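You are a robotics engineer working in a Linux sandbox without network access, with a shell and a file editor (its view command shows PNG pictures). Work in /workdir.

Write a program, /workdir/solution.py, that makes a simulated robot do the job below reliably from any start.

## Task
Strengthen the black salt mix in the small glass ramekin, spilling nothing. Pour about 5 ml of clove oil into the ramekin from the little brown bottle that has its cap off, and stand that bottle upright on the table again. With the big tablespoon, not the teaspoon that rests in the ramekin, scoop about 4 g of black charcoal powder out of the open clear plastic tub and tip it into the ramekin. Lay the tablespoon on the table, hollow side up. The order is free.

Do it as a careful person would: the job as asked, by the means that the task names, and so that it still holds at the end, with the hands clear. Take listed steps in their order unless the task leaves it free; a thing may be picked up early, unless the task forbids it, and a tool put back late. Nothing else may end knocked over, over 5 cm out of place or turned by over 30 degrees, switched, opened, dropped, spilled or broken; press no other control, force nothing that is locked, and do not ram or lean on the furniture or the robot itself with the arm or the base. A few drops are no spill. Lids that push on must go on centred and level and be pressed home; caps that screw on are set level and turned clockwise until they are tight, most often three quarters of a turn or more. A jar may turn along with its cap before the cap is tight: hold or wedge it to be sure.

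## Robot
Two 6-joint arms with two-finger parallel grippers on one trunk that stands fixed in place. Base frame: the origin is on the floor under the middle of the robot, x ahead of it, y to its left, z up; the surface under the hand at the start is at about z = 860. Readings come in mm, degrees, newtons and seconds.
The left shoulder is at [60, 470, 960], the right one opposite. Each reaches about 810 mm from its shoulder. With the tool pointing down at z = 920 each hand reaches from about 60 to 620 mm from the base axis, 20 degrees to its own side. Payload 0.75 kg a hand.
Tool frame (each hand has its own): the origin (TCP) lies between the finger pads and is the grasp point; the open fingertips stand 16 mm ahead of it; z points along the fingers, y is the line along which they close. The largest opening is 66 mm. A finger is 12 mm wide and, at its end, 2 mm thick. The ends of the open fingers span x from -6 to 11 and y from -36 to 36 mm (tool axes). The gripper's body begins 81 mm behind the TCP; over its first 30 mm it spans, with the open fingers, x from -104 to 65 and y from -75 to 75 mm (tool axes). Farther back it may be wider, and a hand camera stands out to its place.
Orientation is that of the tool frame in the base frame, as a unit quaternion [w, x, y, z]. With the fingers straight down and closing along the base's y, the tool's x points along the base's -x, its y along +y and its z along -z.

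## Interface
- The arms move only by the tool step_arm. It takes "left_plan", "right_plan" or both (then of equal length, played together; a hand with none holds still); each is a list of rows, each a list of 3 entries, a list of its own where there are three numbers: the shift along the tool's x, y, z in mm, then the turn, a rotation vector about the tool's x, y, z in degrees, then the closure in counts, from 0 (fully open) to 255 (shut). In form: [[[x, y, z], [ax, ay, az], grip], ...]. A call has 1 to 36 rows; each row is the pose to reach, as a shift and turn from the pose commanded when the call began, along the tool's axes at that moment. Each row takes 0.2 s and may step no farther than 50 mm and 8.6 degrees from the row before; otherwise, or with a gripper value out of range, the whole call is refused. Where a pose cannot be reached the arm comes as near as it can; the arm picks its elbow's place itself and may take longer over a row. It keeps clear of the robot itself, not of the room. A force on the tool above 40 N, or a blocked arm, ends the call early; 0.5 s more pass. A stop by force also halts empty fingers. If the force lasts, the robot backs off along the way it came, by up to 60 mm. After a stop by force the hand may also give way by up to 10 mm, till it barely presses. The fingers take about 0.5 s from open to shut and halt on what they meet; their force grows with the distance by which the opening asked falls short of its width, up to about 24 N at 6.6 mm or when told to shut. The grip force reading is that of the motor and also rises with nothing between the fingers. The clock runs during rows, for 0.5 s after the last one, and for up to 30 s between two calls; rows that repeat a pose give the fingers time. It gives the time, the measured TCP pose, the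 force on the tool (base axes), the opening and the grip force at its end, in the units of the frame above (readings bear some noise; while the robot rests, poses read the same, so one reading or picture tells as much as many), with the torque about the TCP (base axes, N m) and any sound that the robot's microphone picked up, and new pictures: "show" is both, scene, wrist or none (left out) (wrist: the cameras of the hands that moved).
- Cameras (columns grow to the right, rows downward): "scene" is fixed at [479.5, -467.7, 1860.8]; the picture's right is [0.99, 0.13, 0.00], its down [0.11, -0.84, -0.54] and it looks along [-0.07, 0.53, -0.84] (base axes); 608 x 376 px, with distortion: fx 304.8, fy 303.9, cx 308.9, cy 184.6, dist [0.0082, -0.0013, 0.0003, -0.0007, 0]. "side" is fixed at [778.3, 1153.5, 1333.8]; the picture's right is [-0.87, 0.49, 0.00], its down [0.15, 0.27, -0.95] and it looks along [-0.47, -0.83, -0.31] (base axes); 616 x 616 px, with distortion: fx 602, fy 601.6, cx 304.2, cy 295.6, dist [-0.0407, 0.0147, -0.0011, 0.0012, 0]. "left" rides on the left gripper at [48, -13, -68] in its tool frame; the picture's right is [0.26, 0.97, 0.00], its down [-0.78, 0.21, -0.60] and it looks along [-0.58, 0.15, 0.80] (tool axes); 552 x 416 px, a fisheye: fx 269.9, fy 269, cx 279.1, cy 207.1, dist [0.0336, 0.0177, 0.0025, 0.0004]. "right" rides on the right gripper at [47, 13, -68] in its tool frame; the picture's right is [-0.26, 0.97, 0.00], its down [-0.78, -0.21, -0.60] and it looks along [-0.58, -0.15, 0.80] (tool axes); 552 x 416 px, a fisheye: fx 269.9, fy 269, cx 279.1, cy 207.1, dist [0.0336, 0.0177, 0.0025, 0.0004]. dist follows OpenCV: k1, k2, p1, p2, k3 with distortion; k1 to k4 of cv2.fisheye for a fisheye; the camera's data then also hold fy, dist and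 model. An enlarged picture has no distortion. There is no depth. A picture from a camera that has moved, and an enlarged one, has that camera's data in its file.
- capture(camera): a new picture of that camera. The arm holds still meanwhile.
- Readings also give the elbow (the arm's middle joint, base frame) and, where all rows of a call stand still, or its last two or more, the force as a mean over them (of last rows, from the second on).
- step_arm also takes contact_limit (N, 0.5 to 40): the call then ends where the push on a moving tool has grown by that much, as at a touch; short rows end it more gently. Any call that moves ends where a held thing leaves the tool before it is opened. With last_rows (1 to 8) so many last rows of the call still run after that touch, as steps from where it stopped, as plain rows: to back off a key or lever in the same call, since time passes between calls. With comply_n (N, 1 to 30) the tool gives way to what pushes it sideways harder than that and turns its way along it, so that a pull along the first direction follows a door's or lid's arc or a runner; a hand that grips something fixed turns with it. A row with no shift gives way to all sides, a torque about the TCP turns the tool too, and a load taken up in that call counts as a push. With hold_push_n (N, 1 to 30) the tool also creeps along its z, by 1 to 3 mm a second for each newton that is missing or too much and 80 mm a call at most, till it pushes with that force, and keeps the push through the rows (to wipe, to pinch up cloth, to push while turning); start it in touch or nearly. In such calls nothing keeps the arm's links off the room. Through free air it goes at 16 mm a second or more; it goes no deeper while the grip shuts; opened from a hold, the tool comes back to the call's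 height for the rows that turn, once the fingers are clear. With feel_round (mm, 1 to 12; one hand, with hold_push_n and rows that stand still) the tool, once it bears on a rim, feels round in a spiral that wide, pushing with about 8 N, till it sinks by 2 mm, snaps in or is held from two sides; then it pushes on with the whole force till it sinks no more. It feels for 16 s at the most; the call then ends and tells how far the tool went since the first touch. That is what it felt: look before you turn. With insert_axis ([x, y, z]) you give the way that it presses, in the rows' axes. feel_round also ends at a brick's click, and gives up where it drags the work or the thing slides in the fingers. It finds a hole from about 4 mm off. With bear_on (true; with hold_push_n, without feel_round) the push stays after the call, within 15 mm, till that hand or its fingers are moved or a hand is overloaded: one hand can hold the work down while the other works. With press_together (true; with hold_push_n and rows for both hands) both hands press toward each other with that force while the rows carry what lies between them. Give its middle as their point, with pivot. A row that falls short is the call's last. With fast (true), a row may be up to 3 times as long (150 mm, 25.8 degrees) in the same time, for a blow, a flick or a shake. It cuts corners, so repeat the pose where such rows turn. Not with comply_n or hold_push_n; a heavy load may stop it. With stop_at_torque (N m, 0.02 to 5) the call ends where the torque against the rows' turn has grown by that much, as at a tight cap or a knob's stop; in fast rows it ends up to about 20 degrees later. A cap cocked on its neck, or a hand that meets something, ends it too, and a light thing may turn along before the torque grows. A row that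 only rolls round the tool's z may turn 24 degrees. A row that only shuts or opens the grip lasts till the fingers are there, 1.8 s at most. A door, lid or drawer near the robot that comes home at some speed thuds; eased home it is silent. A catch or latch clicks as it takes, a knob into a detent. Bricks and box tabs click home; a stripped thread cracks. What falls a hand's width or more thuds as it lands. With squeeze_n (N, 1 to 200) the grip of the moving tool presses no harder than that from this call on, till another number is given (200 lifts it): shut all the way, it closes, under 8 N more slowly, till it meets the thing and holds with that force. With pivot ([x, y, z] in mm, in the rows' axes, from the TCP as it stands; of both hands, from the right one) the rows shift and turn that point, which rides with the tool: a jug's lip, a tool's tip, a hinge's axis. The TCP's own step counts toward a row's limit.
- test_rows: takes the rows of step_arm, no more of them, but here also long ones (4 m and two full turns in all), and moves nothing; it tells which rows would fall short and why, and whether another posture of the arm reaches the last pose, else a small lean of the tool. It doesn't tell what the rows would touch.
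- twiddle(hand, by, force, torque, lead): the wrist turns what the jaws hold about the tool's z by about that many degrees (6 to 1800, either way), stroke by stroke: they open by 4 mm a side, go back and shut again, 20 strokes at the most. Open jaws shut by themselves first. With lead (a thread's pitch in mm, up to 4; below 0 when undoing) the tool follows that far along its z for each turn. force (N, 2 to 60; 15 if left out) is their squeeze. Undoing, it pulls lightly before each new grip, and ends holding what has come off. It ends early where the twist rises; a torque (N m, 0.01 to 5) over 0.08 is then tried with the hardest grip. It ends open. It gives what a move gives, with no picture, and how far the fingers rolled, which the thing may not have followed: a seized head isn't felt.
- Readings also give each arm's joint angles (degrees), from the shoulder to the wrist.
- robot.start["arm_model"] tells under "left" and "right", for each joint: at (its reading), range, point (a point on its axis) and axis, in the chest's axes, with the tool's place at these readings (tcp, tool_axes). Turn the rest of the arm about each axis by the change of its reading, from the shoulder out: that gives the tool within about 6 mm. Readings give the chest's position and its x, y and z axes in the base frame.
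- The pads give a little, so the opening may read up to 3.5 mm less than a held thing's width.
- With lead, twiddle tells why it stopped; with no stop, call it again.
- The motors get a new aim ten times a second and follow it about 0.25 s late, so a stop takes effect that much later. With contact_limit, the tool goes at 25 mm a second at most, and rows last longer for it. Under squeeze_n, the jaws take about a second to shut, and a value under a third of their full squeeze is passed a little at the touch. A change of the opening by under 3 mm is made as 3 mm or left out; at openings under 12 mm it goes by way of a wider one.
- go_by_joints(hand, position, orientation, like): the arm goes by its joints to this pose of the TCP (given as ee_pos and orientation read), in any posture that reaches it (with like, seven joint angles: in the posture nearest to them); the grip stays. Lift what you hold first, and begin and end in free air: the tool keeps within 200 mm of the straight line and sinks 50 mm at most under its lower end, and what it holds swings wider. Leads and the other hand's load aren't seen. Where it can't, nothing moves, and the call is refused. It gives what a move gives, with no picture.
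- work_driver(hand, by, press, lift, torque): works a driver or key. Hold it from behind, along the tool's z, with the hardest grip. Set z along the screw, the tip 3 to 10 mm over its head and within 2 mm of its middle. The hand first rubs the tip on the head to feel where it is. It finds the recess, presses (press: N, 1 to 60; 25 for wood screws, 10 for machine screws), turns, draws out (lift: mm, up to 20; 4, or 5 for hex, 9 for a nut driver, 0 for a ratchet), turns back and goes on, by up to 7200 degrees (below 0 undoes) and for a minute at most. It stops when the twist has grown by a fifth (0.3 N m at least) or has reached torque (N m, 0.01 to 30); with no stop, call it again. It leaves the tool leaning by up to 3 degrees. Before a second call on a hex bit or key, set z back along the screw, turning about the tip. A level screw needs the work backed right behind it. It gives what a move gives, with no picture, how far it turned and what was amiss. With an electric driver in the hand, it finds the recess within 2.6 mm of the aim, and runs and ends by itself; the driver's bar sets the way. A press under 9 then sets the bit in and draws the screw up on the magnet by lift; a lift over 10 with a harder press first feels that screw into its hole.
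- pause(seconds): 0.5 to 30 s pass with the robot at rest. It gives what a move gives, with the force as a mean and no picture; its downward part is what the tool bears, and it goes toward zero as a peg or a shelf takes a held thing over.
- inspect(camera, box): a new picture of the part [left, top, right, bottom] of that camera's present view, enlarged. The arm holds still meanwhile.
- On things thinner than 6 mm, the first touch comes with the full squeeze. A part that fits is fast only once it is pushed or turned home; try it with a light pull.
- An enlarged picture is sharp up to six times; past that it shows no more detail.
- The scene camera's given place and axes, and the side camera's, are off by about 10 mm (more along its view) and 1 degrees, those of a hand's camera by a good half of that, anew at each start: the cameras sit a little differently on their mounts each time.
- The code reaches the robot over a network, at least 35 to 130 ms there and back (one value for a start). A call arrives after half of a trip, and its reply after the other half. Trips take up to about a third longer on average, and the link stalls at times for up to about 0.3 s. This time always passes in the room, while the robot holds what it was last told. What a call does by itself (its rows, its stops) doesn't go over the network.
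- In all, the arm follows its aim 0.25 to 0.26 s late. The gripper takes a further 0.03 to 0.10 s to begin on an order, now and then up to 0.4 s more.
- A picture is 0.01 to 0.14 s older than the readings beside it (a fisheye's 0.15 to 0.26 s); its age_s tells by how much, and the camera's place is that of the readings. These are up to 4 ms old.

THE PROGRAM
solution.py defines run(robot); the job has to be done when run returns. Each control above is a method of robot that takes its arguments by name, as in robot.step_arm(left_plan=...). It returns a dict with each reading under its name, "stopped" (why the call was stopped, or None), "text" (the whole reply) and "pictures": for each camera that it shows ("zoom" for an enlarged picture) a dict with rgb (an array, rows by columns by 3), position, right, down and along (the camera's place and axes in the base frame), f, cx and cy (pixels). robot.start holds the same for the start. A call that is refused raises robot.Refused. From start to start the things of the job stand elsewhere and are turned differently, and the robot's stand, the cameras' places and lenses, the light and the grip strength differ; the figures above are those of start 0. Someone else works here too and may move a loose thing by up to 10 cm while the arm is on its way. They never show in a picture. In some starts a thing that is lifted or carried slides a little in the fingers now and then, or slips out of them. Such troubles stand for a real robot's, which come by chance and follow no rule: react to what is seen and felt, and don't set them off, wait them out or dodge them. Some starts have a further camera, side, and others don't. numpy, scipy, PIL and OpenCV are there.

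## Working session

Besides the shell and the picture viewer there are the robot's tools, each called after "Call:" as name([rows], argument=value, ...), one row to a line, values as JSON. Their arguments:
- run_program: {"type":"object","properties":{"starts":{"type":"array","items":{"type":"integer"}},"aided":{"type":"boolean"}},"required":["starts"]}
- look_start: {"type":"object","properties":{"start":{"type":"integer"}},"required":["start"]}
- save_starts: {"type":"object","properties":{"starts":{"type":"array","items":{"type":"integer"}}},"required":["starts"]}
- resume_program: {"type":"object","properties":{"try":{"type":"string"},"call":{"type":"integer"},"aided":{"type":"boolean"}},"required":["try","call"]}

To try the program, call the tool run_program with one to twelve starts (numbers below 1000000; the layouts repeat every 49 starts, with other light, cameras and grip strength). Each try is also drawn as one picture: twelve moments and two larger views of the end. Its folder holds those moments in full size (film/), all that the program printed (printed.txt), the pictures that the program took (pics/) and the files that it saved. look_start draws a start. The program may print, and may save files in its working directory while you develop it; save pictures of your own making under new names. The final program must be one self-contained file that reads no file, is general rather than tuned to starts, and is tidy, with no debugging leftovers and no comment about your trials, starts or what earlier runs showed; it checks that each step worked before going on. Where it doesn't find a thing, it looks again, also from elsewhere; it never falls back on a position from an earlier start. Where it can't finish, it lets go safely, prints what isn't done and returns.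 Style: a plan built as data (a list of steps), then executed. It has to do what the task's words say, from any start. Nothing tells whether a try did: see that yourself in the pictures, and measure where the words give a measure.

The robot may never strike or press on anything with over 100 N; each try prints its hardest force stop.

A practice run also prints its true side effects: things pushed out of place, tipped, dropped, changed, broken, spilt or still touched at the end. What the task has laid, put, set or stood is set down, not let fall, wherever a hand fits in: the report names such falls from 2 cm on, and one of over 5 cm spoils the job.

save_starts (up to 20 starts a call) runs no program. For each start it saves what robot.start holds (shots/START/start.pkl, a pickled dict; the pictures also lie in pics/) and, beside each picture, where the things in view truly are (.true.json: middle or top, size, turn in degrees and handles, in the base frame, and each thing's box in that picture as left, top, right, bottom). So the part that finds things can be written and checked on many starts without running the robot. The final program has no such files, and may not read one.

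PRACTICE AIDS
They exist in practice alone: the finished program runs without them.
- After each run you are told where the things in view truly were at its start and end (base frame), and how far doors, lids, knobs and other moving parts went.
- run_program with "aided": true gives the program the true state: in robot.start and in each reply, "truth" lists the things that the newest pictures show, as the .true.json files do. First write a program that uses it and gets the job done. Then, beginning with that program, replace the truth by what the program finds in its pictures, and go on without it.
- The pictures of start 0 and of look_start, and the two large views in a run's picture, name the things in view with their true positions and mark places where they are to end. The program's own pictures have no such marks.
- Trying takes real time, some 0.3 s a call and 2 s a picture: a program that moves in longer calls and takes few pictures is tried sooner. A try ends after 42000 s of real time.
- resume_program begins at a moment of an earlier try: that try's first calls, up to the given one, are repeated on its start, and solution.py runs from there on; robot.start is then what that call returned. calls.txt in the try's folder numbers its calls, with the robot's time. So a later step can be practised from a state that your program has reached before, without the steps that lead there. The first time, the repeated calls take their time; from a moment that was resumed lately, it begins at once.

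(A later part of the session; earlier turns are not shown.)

```bash
cd /workdir; ls; wc -l src/*.py
```

```text
__pycache__
build.sh
cal
caltest.py
dettest.py
dev.py
ed.py
fake.py
fit.py
fit2.py
fits
fr.py
harness.py
lib.py
mont.py
pics
replay.py
runs
sfm.py
sfm2.py
shots
show.py
sim.py
simstubs.py
solution.py
src
start0
t.py
t2.py
t3.py
v
  223 src/a_geom.py
  238 src/b_arm.py
  174 src/c_calib.py
   48 src/d_shapes.py
  230 src/e_vision.py
  187 src/f_plan.py
  150 src/g_moves.py
  152 src/h_eyes.py
  301 src/i_job.py
   41 src/z_run.py
 1744 total
```

```bash
cd /workdir; cat src/a_geom.py src/b_arm.py
```

```text
import heapq
import itertools
from collections import Counter, namedtuple

import cv2
import numpy as np
from scipy import ndimage
from scipy.spatial.distance import cdist
from scipy.spatial.transform import Rotation

UP = np.array([0.0, 0.0, 1.0])


# ---------------------------------------------------------------- geometry

def unit(v):
    v = np.asarray(v, float)
    return v / np.linalg.norm(v, axis=-1, keepdims=True)


def turn(vector):
    """Rotation matrix of a rotation vector in degrees."""
    return Rotation.from_rotvec(np.asarray(vector, float), degrees=True).as_matrix()


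def turn_vector(matrix):
    return Rotation.from_matrix(matrix).as_rotvec(degrees=True)


def spin(axis, degrees):
    """Rotation matrices about the x (0), y (1) or z (2) axis."""
    a, i, j = np.radians(degrees), (axis + 1) % 3, (axis + 2) % 3
    out = np.zeros(np.shape(a) + (3, 3))
    out[..., axis, axis] = 1
    out[..., i, i] = out[..., j, j] = np.cos(a)
    out[..., j, i] = np.sin(a)
    out[..., i, j] = -out[..., j, i]
    return out


def angle(y, x):
    return np.degrees(np.arctan2(y, x))


def pose(axes=None, origin=(0, 0, 0)):
    out = np.zeros(np.shape(origin)[:-1] + (4, 4))
    out[..., :3, :3] = np.eye(3) if axes is None else axes
    out[..., :3, 3] = origin
    out[..., 3, 3] = 1
    return out


def inverse(t):
    return pose(t[:3, :3].T, -t[:3, :3].T @ t[:3, 3])


def apply(t, points):
    """Points moved by one pose, or a list of points moved by each of many poses."""
    return np.asarray(points, float) @ np.swapaxes(t[..., :3, :3], -1, -2) + (t[:3, 3] if t.ndim == 2 else t[..., None, :3, 3])


def shifted(t, shift):
    return pose(None, shift) @ t


def turned_about(t, vector, point):
    r = turn(vector)
    return pose(r, point - r @ point) @ t


def blend(a, b, share):
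    r = a[:3, :3] @ turn(share * turn_vector(a[:3, :3].T @ b[:3, :3]))
    return pose(r, a[:3, 3] + share * (b[:3, 3] - a[:3, 3]))


def gap(a, b):
    """Distance in mm and angle in degrees between two poses."""
    return (np.linalg.norm(a[:3, 3] - b[:3, 3]),
            np.linalg.norm(turn_vector(a[:3, :3].T @ b[:3, :3])))


def level(heading):
    return np.array([np.cos(np.radians(heading)), np.sin(np.radians(heading)), 0.0])


def heading_of(v):
    return angle(v[1], v[0])


def wrap(degrees):
    return (degrees + 180.0) % 360.0 - 180.0


def tool_axes(heading, pitch, roll=0.0):
    """Fingers point along heading, pitch degrees below level; roll 0 has the camera underneath."""
    return spin(2, heading) @ spin(1, 90 + pitch) @ spin(2, roll)


# ---------------------------------------------------------------- cameras

COVER_CELL = 4


class View:
    """A picture with its lens and the pose of its camera."""

    def __init__(self, picture):
        self.rgb = np.asarray(picture["rgb"], np.uint8)
        self.height, self.width = self.rgb.shape[:2]
        self.focal = np.array([picture["f"], picture.get("fy", picture["f"])], float)
        self.centre = np.array([picture["cx"], picture["cy"]], float)
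        self.model = picture.get("model")
        self.dist = np.asarray(picture.get("dist", np.zeros(5)), float)
        u, _, vt = np.linalg.svd(np.column_stack([picture[k] for k in ("right", "down", "along")]))
        self.pose = pose(u @ vt, picture["position"])
        self.free = np.full((self.height // COVER_CELL + 1, self.width // COVER_CELL + 1), np.inf)

    def lens(self, local):
        """Pixels of points given in the camera's own axes."""
        x, y, z = local[..., 0], local[..., 1], local[..., 2]
        k = self.dist
        if self.model == "fisheye":
            r = np.hypot(x, y) + 1e-9
            a = np.arctan2(r, z)
            s = a * a
            scale = a * (1 + s * (k[0] + s * (k[1] + s * (k[2] + s * k[3])))) / r
            x, y = x * scale, y * scale
        else:
            z = np.maximum(z, 0.3 * np.hypot(x, y) + 1e-6)
            x, y = x / z, y / z
            if self.model == "radial":
                s = np.minimum(x * x + y * y, 2.0)
                scale = 1 + s * (k[0] + s * (k[1] + s * k[4]))
                x, y = (x * scale + 2 * k[2] * x * y + k[3] * (s + 2 * x * x),
                        y * scale + 2 * k[3] * x * y + k[2] * (s + 2 * y * y))
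        return np.stack([x, y], -1) * self.focal + self.centre

    def pixels(self, points):
        return self.lens(apply(inverse(self.pose), points))

    def rays(self, pixels):
        pixels = np.asarray(pixels, float)
        m = (pixels - self.centre) / self.focal
        if self.model == "fisheye":
            r = np.linalg.norm(m, axis=-1, keepdims=True) + 1e-9
            table = np.linspace(0, 1.6, 400)
            bent = table * np.polyval(np.r_[self.dist[3::-1], 1.0], table ** 2)
            a = np.interp(r, bent, table)
            local = np.concatenate([m / r * np.sin(a), np.cos(a)], -1)
        else:
            if self.model == "radial":
                m = cv2.undistortPoints(m.reshape(-1, 1, 2), np.eye(3), self.dist).reshape(m.shape)
            local = unit(np.concatenate([m, np.ones_like(m[..., :1])], -1))
        return local @ self.pose[:3, :3].T

    def on_plane(self, pixels, z):
        rays = self.rays(pixels)
        return self.pose[:3, 3] + rays * (z - self.pose[2, 3]) / rays[..., 2:]

    def inside(self, pixels, margin=0):
        u, v = pixels[..., 0], pixels[..., 1]
        return (u >= margin) & (v >= margin) & (u <= self.width - 1 - margin) & (v <= self.height - 1 - margin)

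    def cover(self, centres, radii):
        """Notes how far the camera sees in each direction before one of these balls is in the way."""
        away = centres - self.pose[:3, 3]
        far = np.linalg.norm(away, axis=1)
        keep = far > radii + 15
        rays = self.rays((np.indices(self.free.shape)[::-1].transpose(1, 2, 0) + 0.5) * COVER_CELL)
        hit = rays @ away[keep].T > np.sqrt(far[keep] ** 2 - (radii[keep] + 1) ** 2)
        self.free = np.minimum(self.free, np.where(hit, far[keep], np.inf).min(-1))

    def sees(self, points):
        """Pixels of points, and which of them lie in the picture uncovered."""
        pixels = self.pixels(points)
        cell = (np.clip(pixels, 0, [self.width - 1, self.height - 1]) / COVER_CELL).astype(int)
        far = np.linalg.norm(points - self.pose[:3, 3], axis=-1)
        return pixels, self.inside(pixels, 3) & (far < self.free[cell[..., 1], cell[..., 0]])


# ---------------------------------------------------------------- kinematics

class Kinematics:
    """Closed-form model of one arm, with its measures taken from the robot's own description."""

    def __init__(self, start, side):
        model = start["arm_model"][side]
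        points = np.array(model["point"]) + start["chest position"]
        self.shoulder = points[1]
        self.upper = np.linalg.norm(points[3] - points[1])
        self.fore = np.linalg.norm(points[5] - points[3])
        self.hand = np.linalg.norm(np.array(model["tcp"]) + start["chest position"] - points[5])
        mirror, upper = np.sign(model["axis"][0][2]), points[3] - points[1]
        self.lean = angle(upper[2], upper @ level(mirror * model["at"][0])) + model["at"][1]
        self.signs = np.array([mirror, 1, 1, 1, mirror, 1, mirror])
        self.limits = np.array(model["range"], float)

    def chain(self, joints):
        """The elbow's place and the tool's pose, for one set of joint angles or many."""
        q = np.asarray(joints) * self.signs
        base = spin(2, q[..., 0])
        elbow = self.shoulder + self.upper * (base @ spin(1, q[..., 1] - self.lean))[..., 0]
        fore = base @ spin(1, q[..., 1] + q[..., 3])
        axes = fore @ spin(2, q[..., 4]) @ spin(1, q[..., 5]) @ spin(2, q[..., 6])
        return elbow, pose(axes, elbow + self.fore * fore[..., 2] + self.hand * axes[..., 2])

    def forward(self, joints):
        return self.chain(joints)[1]

    def solve(self, target, bent=1, roll=None):
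        """Joint angles for tool poses, the wrist bent one way (1) or the other (-1), or with a given forearm roll."""
        w = target[..., :3, 3] - self.hand * target[..., :3, 2] - self.shoulder
        far = np.linalg.norm(w, axis=-1)
        bend = np.arccos(np.clip((far ** 2 - self.upper ** 2 - self.fore ** 2) / (2 * self.upper * self.fore), -1, 1))
        rise = np.arcsin(w[..., 2] / far) + np.arctan2(self.fore * np.sin(bend), self.upper + self.fore * np.cos(bend))
        yaw, slope, lift = angle(w[..., 1], w[..., 0]), 90 + np.degrees(bend - rise), self.lean - np.degrees(rise)
        m = spin(1, -slope) @ spin(2, -yaw) @ target[..., :3, :3]
        roll = angle(bent * m[..., 1, 2], bent * m[..., 0, 2]) if roll is None else roll * self.signs[4]
        m = spin(2, -roll) @ m
        pitch = angle(m[..., 0, 2], m[..., 2, 2])
        m = spin(1, -pitch) @ m
        twist = angle(m[..., 1, 0] - m[..., 0, 1], m[..., 0, 0] + m[..., 1, 1])
        return self.signs * np.stack([yaw, lift, 0 * yaw, slope - lift, roll, pitch, twist], -1)


# ---------------------------------------------------------------- arms

TABLE = 860.0


class Trouble(Exception):
    """A step did not work."""


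class Stopped(Trouble):
    """The robot ended a move early."""


# The hand as balls (x, y, z, radius) in the tool's axes; a finger's y counts from its pad.
FINGER = np.array([(2, 1, 11.5, 5), (0, 4, 0, 9), (-9, 9, -15, 9), (6, 9, -15, 9), (-14, 13, -30, 11), (8, 13, -30, 11),
                   (-19, 17, -47, 14), (16, 17, -47, 14), (0, 15, -65, 22)])
PALM = np.array([(x, y, -88, 17) for x in (-20, 7) for y in range(-63, 64, 21)]
                + [(33, 17, -84, 18), (49, 17, -83, 18), (-12, 0, -118, 34), (-58, 0, -118, 30), (-96, 0, -118, 32)], float)
WRIST = np.array([(0, 0, -155, 43), (0, 0, -195, 46)], float)


class Link:
    """The robot and its newest readings."""

    def __init__(self, robot):
        self.robot, self.reply = robot, robot.start


class Arm:
    """Moves one arm through true poses, allowing for its joints' offsets, sag and friction."""

    def __init__(self, link, side):
        self.link, self.robot, self.side = link, link.robot, side
        self.kin = Kinematics(self.robot.start, side)
        self.outward = np.sign(self.kin.shoulder[1])
        self.offsets = np.zeros(7)
        self.base = np.eye(4)
        self.mount = np.eye(4)
        self.sense = np.zeros(7)
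        self.learnt = {-1: np.zeros(7), 1: np.zeros(7)}
        self.command = self.kin.forward(self.joints - self.droop(self.joints, self.sense))
        self.grip, self.load = 0, ()
        self.lens = self.robot.start["pictures"][side]
        self.seat = inverse(self.read_pose()) @ View(self.lens).pose

    def reading(self, name):
        return np.array(self.link.reply[f"{self.side}_{name}"], float)

    @property
    def joints(self):
        return self.reading("joint angles")

    @property
    def pose(self):
        return self.correction(self.joints) @ self.read_pose()

    @property
    def camera(self):
        """The pose of the hand's camera in the tool's axes."""
        return self.seat @ self.mount

    def read_pose(self):
        return pose(Rotation.from_quat(np.roll(self.reading("orientation"), -1)).as_matrix(), self.reading("ee_pos"))

    def forward(self, joints):
        return self.base @ self.kin.forward(joints + self.offsets)

    def correction(self, joints):
        return self.forward(joints) @ inverse(self.kin.forward(joints))

    def solve(self, target, bent=1):
        """Joint readings that put the tool at true poses."""
        return self.kin.solve(inverse(self.base) @ target, bent) - self.offsets

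    def room(self, q):
        """Degrees left to the nearest joint limit or to the stretched elbow."""
        room = np.minimum(q - self.kin.limits[:, 0], self.kin.limits[:, 1] - q)
        return np.minimum(np.delete(room, 2, -1).min(-1) - 3, q[..., 3] - 24)

    def follow(self, target, near):
        """Joint readings next to given ones; a nearly straight wrist gives up some yaw rather than spin round."""
        options = [near + wrap(self.solve(target, bent) - near) for bent in (1, -1)]
        q = min(options, key=lambda option: abs(option[4] - near[4]))
        most = 1.0 + 0.12 * q[5] ** 2
        if abs(q[4] - near[4]) > most:
            roll = near[4] + np.clip(q[4] - near[4], -most, most) + self.offsets[4]
            local = aim = inverse(self.base) @ target
            for _ in range(5):
                q = self.kin.solve(aim, roll=roll)
                aim = shifted(aim, 0.7 * (local - self.kin.forward(q))[:3, 3])
            q = near + wrap(q - self.offsets - near)
        return q

    def hand(self, load):
        finger = FINGER + [0, self.reading("width") / 2, 0, 0]
        return np.vstack([np.reshape(load, (-1, 4)), finger, finger * [1, -1, 1, 1], PALM * [1, -self.outward, 1, 1], WRIST])

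    def balls(self, q, load=()):
        """Centres and radii of balls that fill the load, the hand and the arm at these joint readings."""
        hand = self.hand(load)
        elbow, tool = self.kin.chain(q + self.offsets)
        elbow, wrist = elbow[..., None, :], apply(tool, [(0, 0, -self.kin.hand)])
        share = np.linspace(1 / 7, 1, 7)[:, None]
        corner = wrist + 1.2 * (elbow - wrist)
        centres = [apply(tool, hand[:, :3]), wrist + share * (corner - wrist), corner + share * (self.kin.shoulder - corner)]
        return apply(self.base, np.concatenate(centres, -2)), np.r_[hand[:, 3], [42] * 7, [50] * 7]

    def droop(self, q, sense):
        """By how much each joint rests off its command after moving in the given sense."""
        kin, t = self.kin, self.kin.forward(q)
        out = level(q[0] * kin.signs[0])
        wrist = t[:3, 3] - kin.hand * t[:3, 2] - kin.shoulder
        elbow = kin.upper * np.cos(np.radians(q[1] - kin.lean))
        fore = unit(wrist - elbow * out + kin.upper * np.sin(np.radians(q[1] - kin.lean)) * UP)
        hand = np.cross(UP, 0.88 * t[:3, 2] - 0.09 * t[:3, 0])
        hand_out = hand @ np.cross(UP, out)
        load_shoulder = 0.00917 * elbow + 0.0125 * wrist @ out + hand_out
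        load_elbow = 0.0125 * (wrist @ out - elbow) + hand_out
        hinge = np.cross(fore, t[:3, 2])
        sag = np.array([0, 0.2 + 0.16 * load_shoulder, 0, 0.085 * load_elbow, 0.48 * hand @ fore * kin.signs[4],
                        0.38 * hand @ hinge / (np.linalg.norm(hinge) + 1e-6), 0])
        friction = np.array([0.17, 0.48 + 0.088 * abs(load_shoulder), 0, 0.45, 0.23, 0.26, 0.28])
        return sag - sense * friction + ((1 + sense) * self.learnt[1] + (1 - sense) * self.learnt[-1]) / 2

    def line(self, targets, step=25.0, degrees=7.0, since=None):
        """Joint readings along straight stretches through the target poses."""
        rows = [self.joints if since is None else since]
        a = self.forward(rows[0])
        for b in targets:
            far, swung = gap(a, b)
            count = int(max(far / step, swung / degrees, 1) + 0.9)
            for i in range(count):
                rows.append(self.follow(blend(a, b, (i + 1) / count), rows[-1]))
                if self.room(rows[-1]) < -2:
                    raise Trouble(f"the {self.side} arm cannot reach a pose on its way")
            a = b
        return rows[1:]

    def play(self, rows, **options):
        """Run through joint readings, one a row, leading each joint by its sag and friction."""
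        aims, rest, sense, previous = [], self.joints, self.sense.copy(), self.command
        travelled = np.zeros(7)
        for q in rows:
            moving = np.abs(q - rest) > np.where(np.sign(q - rest) == sense, 0.0, 0.09)
            travelled = np.where(moving & (np.sign(q - rest) != sense), 0, travelled) + moving * np.abs(q - rest)
            sense = np.where(moving, np.sign(q - rest), sense)
            rest = np.where(moving, q, rest)
            lead = np.clip(rest - self.droop(rest, sense), self.kin.limits[:, 0], self.kin.limits[:, 1])
            aim = self.kin.forward(lead)
            far, swung = gap(previous, aim)
            count = int(max(far / 45, swung / 8.3)) + 1
            aims += [blend(previous, aim, (i + 1) / count) for i in range(count)]
            previous = aim
        self.send(aims, **options)
        self.sense = sense
        miss = np.clip(self.joints - rest, -0.5, 0.5)
        for way in (-1, 1):
            learn = (sense == way) & (travelled > 0.05) & (np.abs(self.joints - rest).max() < 1.0)
            self.learnt[way] = np.clip(self.learnt[way] + 0.5 * miss * learn, -0.8, 0.8)

    def send(self, aims, **options):
        for first in range(0, len(aims), 36):
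            part, back = aims[first:first + 36], inverse(self.command)
            plan = [[(back @ t)[:3, 3].tolist(), turn_vector((back @ t)[:3, :3]).tolist(), int(self.grip)] for t in part]
            self.link.reply = self.robot.step_arm(**{self.side + "_plan": plan}, **options)
            self.command = part[-1]
            if self.link.reply["stopped"]:
                self.sense = np.zeros(7)
                self.command = self.kin.forward(self.joints - self.droop(self.joints, self.sense))
                raise Stopped(f"the {self.side} arm stopped: {self.link.reply['stopped']}")

    def move(self, *targets, step=25.0, degrees=7.0, **options):
        self.play(self.line(targets, step, degrees), **options)

    def ease(self, target):
        """Comes to rest at a pose, ever more slowly."""
        start = self.pose
        far = max(gap(start, target)[0], 1.0)
        self.move(*[blend(target, start, left / far) for left in (16, 10, 6, 3, 1, 0) if left < far], step=12)
        self.rest()

    def rest(self):
        """Take the lead off the joints, so that friction holds them still."""
        self.sense = np.zeros(7)
        self.send([self.kin.forward(self.joints - self.droop(self.joints, self.sense))])

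    def swing(self, goal, since=None, step=40.0, degrees=7.5):
        """Joint readings along a straight line in joint space."""
        since = self.joints if since is None else since
        probes = [self.kin.forward(since + (goal - since) * s) for s in np.linspace(0, 1, 9)]
        far, swung = np.max([gap(a, b) for a, b in zip(probes, probes[1:])], 0) * 8
        count = int(max(far / step, swung / degrees, np.abs(goal - since).max() / 10)) + 1
        return [since + (goal - since) * (i + 1) / count for i in range(count)]

    def open_to(self, width, **options):
        self.grip = int(np.clip(round(255 * (1 - width / 66.0)), 0, 255))
        self.send([self.command] * 3, **options)

    def view(self, picture):
        """A picture of this hand's camera, placed where the camera truly is."""
        view = View(picture)
        view.arm, view.joints, view.read = self, self.joints, view.pose
        view.pose = self.correction(view.joints) @ view.read @ self.mount
        return view

    def look(self):
        return self.view(self.robot.capture(camera=self.side)["pictures"][self.side])

    def outlook(self):
        """The camera's present field of view, without taking a picture."""
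        view = self.view(self.lens)
        view.pose = self.pose @ self.camera
        return view


class FixedCamera:
    """The scene camera, with the same ways of looking as a hand's."""

    def __init__(self, robot, name):
        self.robot, self.side = robot, name
        self.mount = np.eye(4)

    def correction(self, joints):
        return np.eye(4)

    def view(self, picture):
        view = View(picture)
        view.arm, view.joints, view.read = self, None, view.pose
        view.pose = view.read @ self.mount
        return view

    def look(self):
        return self.view(self.robot.capture(camera=self.side)["pictures"][self.side])

    def outlook(self):
        return self.view(self.robot.start["pictures"][self.side])
```

```bash
cd /workdir; cat src/d_shapes.py src/e_vision.py
```

```text
# ---------------------------------------------------------------- shapes, each a list of convex pieces

def circle(radius, z, count=32):
    a = np.linspace(0, 2 * np.pi, count, endpoint=False)
    return np.column_stack([radius * np.cos(a), radius * np.sin(a), np.full(count, float(z))])


def lofted(sections):
    return [np.vstack(pair) for pair in zip(sections, sections[1:])]


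def spoon_section(along, half_width, top, depth):
    a = np.linspace(0, np.pi, 9)
    return np.column_stack([np.full(9, along), half_width * np.cos(a), top - depth * np.sin(a)])


# The tablespoon as it lies on the table, x towards its tip: place, half width, height of the top, depth.
SPOON_PROFILE = np.array([
    (-99.5, 4.8, 2.4, 2), (-96, 6.1, 2.2, 2), (-84, 6.1, 2.0, 2), (-70, 5.9, 2.9, 2), (-55, 5.5, 5.0, 2.2),
    (-35, 4.7, 8.5, 2.3), (-15, 3.8, 12.0, 2.4), (5, 3.0, 15.6, 2.5), (17, 2.6, 17.5, 2.5), (25, 2.7, 18.1, 2.5),
    (31, 3.1, 17.5, 2.5), (36, 4.0, 15.6, 2.5), (38, 7.8, 14.8, 4.5), (42, 13.2, 14.2, 8), (48, 17.8, 13.7, 10.8),
    (56, 20.6, 13.4, 12.7), (65, 21.2, 13.3, 13.3), (75, 19.7, 13.5, 12.6), (85, 16.0, 13.9, 10.3),
    (93, 11.3, 14.4, 7.2), (97, 7.8, 14.7, 4.8), (99.5, 4.5, 15.0, 2)])
SPOON = lofted([spoon_section(*row) for row in SPOON_PROFILE])
SPOON_TIP = np.array([99.5, 0.0, 15.0])
SPOON_BOWL = np.array([67.0, 0.0, 13.5])

BOTTLE_RADIUS, BOTTLE_HEIGHT = 13.0, 60.0
BOTTLE = [np.vstack([circle(11.5, 0), circle(13, 2), circle(13, 37), circle(7.7, 43.5)]),
          np.vstack([circle(7.7, 43), circle(7.7, 59.7)])]

RAMEKIN_RADIUS, RAMEKIN_HEIGHT = 43.0, 38.0
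RAMEKIN = [np.vstack([circle(37, 0, 48), circle(40.5, 4, 48), circle(43, 33, 48), circle(42.7, 37.5, 48)])]

# The teaspoon's handle, x outwards from the ramekin's middle, in the same terms as the tablespoon.
TEASPOON_PROFILE = np.array([(14, 2.2, 34, 2), (29, 2.4, 39, 2), (44, 3.0, 43, 2), (58, 3.6, 46.5, 2), (72, 4.2, 50.5, 2),
                             (87, 4.7, 56, 2), (102, 4.6, 63, 2)])
TEASPOON = lofted([spoon_section(*row) for row in TEASPOON_PROFILE[2:]])

TUB_RADIUS, TUB_HEIGHT, TUB_RING_HEIGHT = 46.3, 84.0, 70.0
TUB_RING = lofted([np.array([(43.6, 0, 68.6), (46.3, 0, 68.6), (46.3, 0, 71.4), (43.6, 0, 71.4)]) @ turn([0, 0, a]).T
                   for a in range(0, 361, 10)])


def placed(x, y, heading=0.0):
    return pose(turn([0, 0, heading]), [x, y, TABLE])


# ---------------------------------------------------------------- finding things

def fill(mask, pixels):
    cv2.fillConvexPoly(mask, cv2.convexHull(np.round(np.clip(pixels, -4000, 4000) * 8).astype(np.int32)), 1, shift=3)


def outline(view, shape, place, spacing):
    """Points of a shape that lie on its silhouette in a view, with the outward normals in the picture."""
    mask = np.zeros((view.height, view.width), np.uint8)
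    points, normals = [], []
    corners = np.split(view.pixels(apply(place, np.vstack(shape))), np.cumsum([len(piece) for piece in shape])[:-1])
    for piece, pixels in zip(shape, corners):
        fill(mask, pixels)
        a = cv2.convexHull(pixels.astype(np.float32), returnPoints=False)[:, 0]
        b = np.roll(a, -1)
        lengths = np.linalg.norm(piece[b] - piece[a], axis=1) + 1e-9
        ends = np.cumsum(lengths)
        stations = np.arange(spacing / 2, ends[-1], spacing)
        k = np.searchsorted(ends, stations)
        points.append(piece[b[k]] + (piece[a[k]] - piece[b[k]]) * ((ends[k] - stations) / lengths[k])[:, None])
        normals.append(unit((pixels[b[k]] - pixels[a[k]])[:, ::-1] * [1, -1] + 1e-9))
    points, normals = np.vstack(points), np.vstack(normals)
    pixels, keep = view.sees(apply(place, points))
    keep &= sample(mask, pixels + 1.6 * normals) == 0
    return points[keep], normals[keep]


def edge_profiles(view, shape, place, frame, reach, steps):
    """How much the picture looks like a thing's edge along each normal of its outline, and how a move shifts that."""
    points, normals = outline(view, shape, place, 3.0)
    if len(points) < 8:
        return None
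    points = apply(place, points)
    pixels = view.pixels(points)
    scale = view.focal[0] / np.linalg.norm(points.mean(0) - view.pose[:3, 3])
    pitch = 2 * reach * scale / (steps - 1)
    span = max(pitch, 0.8, 0.5 * scale)
    image = blur(view.rgb.astype(np.float32), 0.6 * span)
    line = pixels[:, None] + normals[:, None] * ((np.arange(steps) - steps // 2) * pitch)[:, None]
    out, aside = normals[:, None] * span, normals[:, None, ::-1] * [1, -1] * max(scale, 1.0)
    change = sum(sample(image, line + out + k * aside) - sample(image, line - out + k * aside) for k in (-1, 0, 1)) / 3
    if shape is TUB_RING:
        strength = np.maximum(-change[..., 2], 0)
    else:
        strength = np.maximum(change[..., 0] - change[..., 2], 0) + 0.25 * np.linalg.norm(change, axis=-1)
    response = strength / (20 + 0.7 * ndimage.maximum_filter1d(strength, int(4 * span / pitch) | 1, axis=1)
                           + 0.3 * strength.max(1, keepdims=True))
    local = apply(inverse(frame), points)
    slopes = np.stack([((view.pixels(apply(frame @ nudge(0.01 * e), local)) - pixels) * normals).sum(1)
                       for e in np.eye(6)], 1) * 100 / pitch
    return response, slopes, np.full(len(points), min(scale, 3.0))


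def fit_shape(views, shape, guess, spread, about=None, reaches=(9.0, 3.0, 1.5)):
    """The pose near a guess at which a shape's outline lies on the pictures' edges, and the share of it that does.

    spread gives the likely turn and shift from the guess, in the axes of the frame `about`.
    """
    about = guess if about is None else about
    spread = np.asarray(spread, float)
    random = np.random.default_rng(0)
    best, width, steps, support = np.zeros(6), spread.copy(), 41, 0.0
    for reach in reaches:
        frame = about @ nudge(best)
        parts = [edge_profiles(view, shape, frame @ inverse(about) @ guess, frame, reach, steps) for view in views]
        parts = [part for part in parts if part is not None]
        if not parts:
            return guess, 0.0
        response, slopes, weight = (np.concatenate(group) for group in zip(*parts))
        response = np.pad(response.astype(np.float32), ((0, 0), (1, 1)))
        rows = np.arange(len(response), dtype=np.float32)
        mean, scatter = np.zeros(6), np.diag(width)
        for count, smooth in ((1500, 1.5), (500, 1.0), (400, 0.7), (300, 0.3), (300, 0.3), (300, 0.3)):
            trials = np.vstack([mean, mean + random.standard_normal((count, len(scatter))) @ scatter])
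            columns = (trials @ slopes.T + steps // 2 + 1).astype(np.float32)
            values = cv2.remap(ndimage.gaussian_filter1d(response, smooth, axis=1), columns,
                               np.tile(rows, (len(trials), 1)), cv2.INTER_LINEAR) @ weight / weight.sum()
            order = np.argsort(0.002 * (((best + trials) / (spread + 1e-9)) ** 2).sum(1) - values)[:25]
            mean, support = trials[order[0]], values[order[0]]
            scatter = (trials[order] - mean) / 5
        best = best + mean
        width = np.minimum(spread, 0.25 * reach / np.sqrt(np.mean((slopes * 2 * reach / steps) ** 2, 0) + 1e-9) / 2)
    return about @ nudge(best) @ inverse(about) @ guess, float(support)


PLAN_CELL = 3.0
PLAN_GRID = table_grid(130, 900, 720, PLAN_CELL)
ROOM_GRID = table_grid(130, 1250, 1100, 10.0)


def traits(view):
    """For each pixel, how far it is unlike wood, dark, a thin white line, and glaring."""
    rgb = view.rgb.astype(np.float32)
    bright = np.percentile(rgb[..., 0], 85)
    warmth = rgb[..., 0] - rgb[..., 2]
    usual = np.median(warmth[rgb[..., 0] > 0.75 * bright])
    size = int(np.clip(view.focal[0] * 9 / (view.pose[2, 3] - TABLE), 5, 31)) | 1
    line = cv2.morphologyEx(rgb[..., 2], cv2.MORPH_TOPHAT, np.ones((size, size)))
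    return np.clip(np.dstack([(0.8 - warmth / max(usual, 60)) / 0.35, (0.6 - rgb[..., 0] / bright) / 0.2,
                              (line - 15) / 35, (rgb[..., 0] / bright - 0.72) / 0.12]), 0, 1).astype(np.float32)


class Plan:
    """What several views agree on in level slices over the table."""

    def __init__(self, views):
        self.views = [(view, traits(view)) for view in views]
        self.slices = {}

    def at(self, height):
        if height not in self.slices:
            total, count = 0.0, 0.15
            for view, image in self.views:
                pixels, seen = view.sees(PLAN_GRID + height * UP)
                total, count = total + sample(image, pixels) * seen[..., None], count + seen[..., None]
            self.slices[height] = ((total / count) ** 2).astype(np.float32)
        return self.slices[height]

    def ring(self, trait, height, inner, outer):
        half = int(outer / PLAN_CELL) + 1
        radius = np.hypot(*np.mgrid[-half:half + 1, -half:half + 1]) * PLAN_CELL
        kernel = ((radius >= inner) & (radius <= outer)).astype(np.float32)
        return cv2.filter2D(self.at(height)[..., trait], -1, kernel / kernel.sum())

    def probe(self, height, offsets):
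        image = np.ascontiguousarray(self.at(height)[..., 0])
        return sum(cv2.warpAffine(image, np.array([[1, 0, -y / PLAN_CELL], [0, 1, -x / PLAN_CELL]]), image.shape[::-1])
                   for x, y in offsets) / len(offsets)

    def tub(self):
        return self.ring(2, 70, 43.2, 46.7) * (0.3 + self.ring(1, 14, 0, 28)), None

    def ramekin(self):
        clear = (1 - self.ring(0, 14, 52, 62)) * (1 - self.ring(1, 80, 0, 25))
        return self.ring(1, 14, 12, 33) * clear - 2 * self.ring(2, 70, 43.2, 46.7), None

    def bottle(self):
        body = np.minimum(self.ring(0, 14, 0, 9), self.ring(1, 42, 0, 6)) * self.ring(1, 54, 0, 4)
        return body * (1 - self.ring(0, 54, 15, 21)) * (1 - self.ring(1, 14, 21, 27)), None

    def spoon(self):
        scores, headings = [], np.arange(0, 360, 4)
        for heading in headings:
            def part(height, points):
                return self.probe(height, np.array(points) @ turn([0, 0, heading])[:2, :2].T)

            handle = np.minimum(part(3, [(-88, 0), (-72, 0), (-56, 0)]), 0.2 + part(14, [(-15, 0), (0, 0), (15, 0)]))
            beside = np.maximum(*[part(3, [(-80, y), (-50, y), (-20, y), (10, y)]) for y in (-16, 16)])
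            bowl = part(14, [(50, 0), (66, 12), (66, -12), (86, 0)])
            scores.append(np.maximum(handle - beside, 0) * bowl * (1 - part(14, [(66, 34), (66, -34), (113, 0)])))
        return np.max(scores, 0), headings[np.argmax(scores, 0)]

    def candidates(self, name, corners):
        """Places on the table that look like a thing, with their scores, the best first."""
        score, headings = getattr(self, name)()
        score = score * (inset(PLAN_GRID, corners) > 5)
        peaks = np.argwhere((score == ndimage.maximum_filter(score, 15)) & (score > max(0.02, 0.3 * score.max())))
        peaks = sorted(map(tuple, peaks), key=lambda k: -score[k])
        return [(placed(*PLAN_GRID[k][:2], 0.0 if headings is None else headings[k]), score[k]) for k in peaks]

    def teaspoon_headings(self, ramekin):
        """The likeliest headings of a handle that sticks out of the ramekin."""
        headings = np.arange(0, 360, 2)
        points = ramekin[:3, 3] + (TEASPOON_PROFILE[3:, :3] * [0.96, 0, 1]) @ spin(2, -headings)
        total, count = 0.0, 0.3
        for view, image in self.views:
            pixels, seen = view.sees(points)
            total, count = total + sample(image[..., 0], pixels) * seen, count + seen
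        score = ndimage.white_tophat((total / count).mean(1), 11, mode="wrap")
        peaks = np.flatnonzero(score == ndimage.maximum_filter1d(score, 9, mode="wrap"))
        return headings[peaks[np.argsort(-score[peaks])[:3]]]

    def bare(self):
        """The share of the views that show bare wood at each place."""
        wood, count = 0.0, 1.0
        for view, image in self.views:
            pixels, seen = view.sees(ROOM_GRID)
            unlike, dark, _, _ = np.moveaxis(sample(image, pixels), -1, 0)
            wood, count = wood + (1 - unlike) * (1 - dark) * seen, count + seen
        return wood / count

    def table(self):
        """The corners of the table's top."""
        parts, count = ndimage.label(ndimage.binary_opening(self.bare() > 0.35, iterations=2))
        if not count:
            raise Trouble("the table is not to be seen")
        top = ROOM_GRID[parts == 1 + np.argmax(np.bincount(parts.ravel())[1:])]
        return cv2.boxPoints(cv2.minAreaRect(top[:, :2].astype(np.float32)))

    def heights(self, corners):
        """How high things may stand wherever the views agree that something hides the table."""
        tops = np.zeros(ROOM_GRID.shape[:2])
        for height, top in ((10, 50), (50, 90), (90, 300)):
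            total, count = 0.0, 0.5
            for view, image in self.views:
                pixels, seen = view.sees(ROOM_GRID + height * UP)
                unlike, _, _, glare = np.moveaxis(sample(image, pixels), -1, 0)
                eye = view.pose[:3, 3]
                seen &= inset(eye + (ROOM_GRID - eye) * (eye[2] - TABLE) / max(eye[2] - TABLE - height, 1), corners) > 15
                total, count = total + unlike * (1 - glare) * seen, count + seen
            borne = ndimage.binary_dilation(tops > 0, iterations=3) | (height < 20)
            tops[(total / count > 0.7) & borne & (inset(ROOM_GRID, corners) > 10)] = top
        return tops


def inset(points, corners):
    """How far points lie inside a convex outline."""
    inward = unit(np.roll(corners, -1, 0) - corners)[:, ::-1] * [-1, 1]
    inward *= np.sign(inward[0] @ (corners[2] - corners[0]))
    return ((points[..., None, :2] - corners) * inward).sum(-1).min(-1)


SHAPES = {"teaspoon": TEASPOON, "tub": TUB_RING, "ramekin": RAMEKIN, "bottle": BOTTLE, "spoon": SPOON}


def agreement(views, name, place):
    """How well the views show a thing there, each being allowed to be off by a millimetre or two."""
    shares = [fit_shape([view], SHAPES[name], place, [0, 0, 0.3, 1.2, 1.2, 1.2], reaches=(3.0,))[1] for view in views]
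    return float(np.mean([share for share in shares if share] or 0.0))


def fit_on_table(views, name, guess):
    for _ in range(3):
        place, _ = fit_shape(views, SHAPES[name], guess, [0, 0, 2.4 * (name == "spoon"), 4, 4, 0], reaches=(9.0, 3.0))
        if gap(place, guess)[0] < 3:
            break
        guess = place
    return place, agreement(views, name, place)
```

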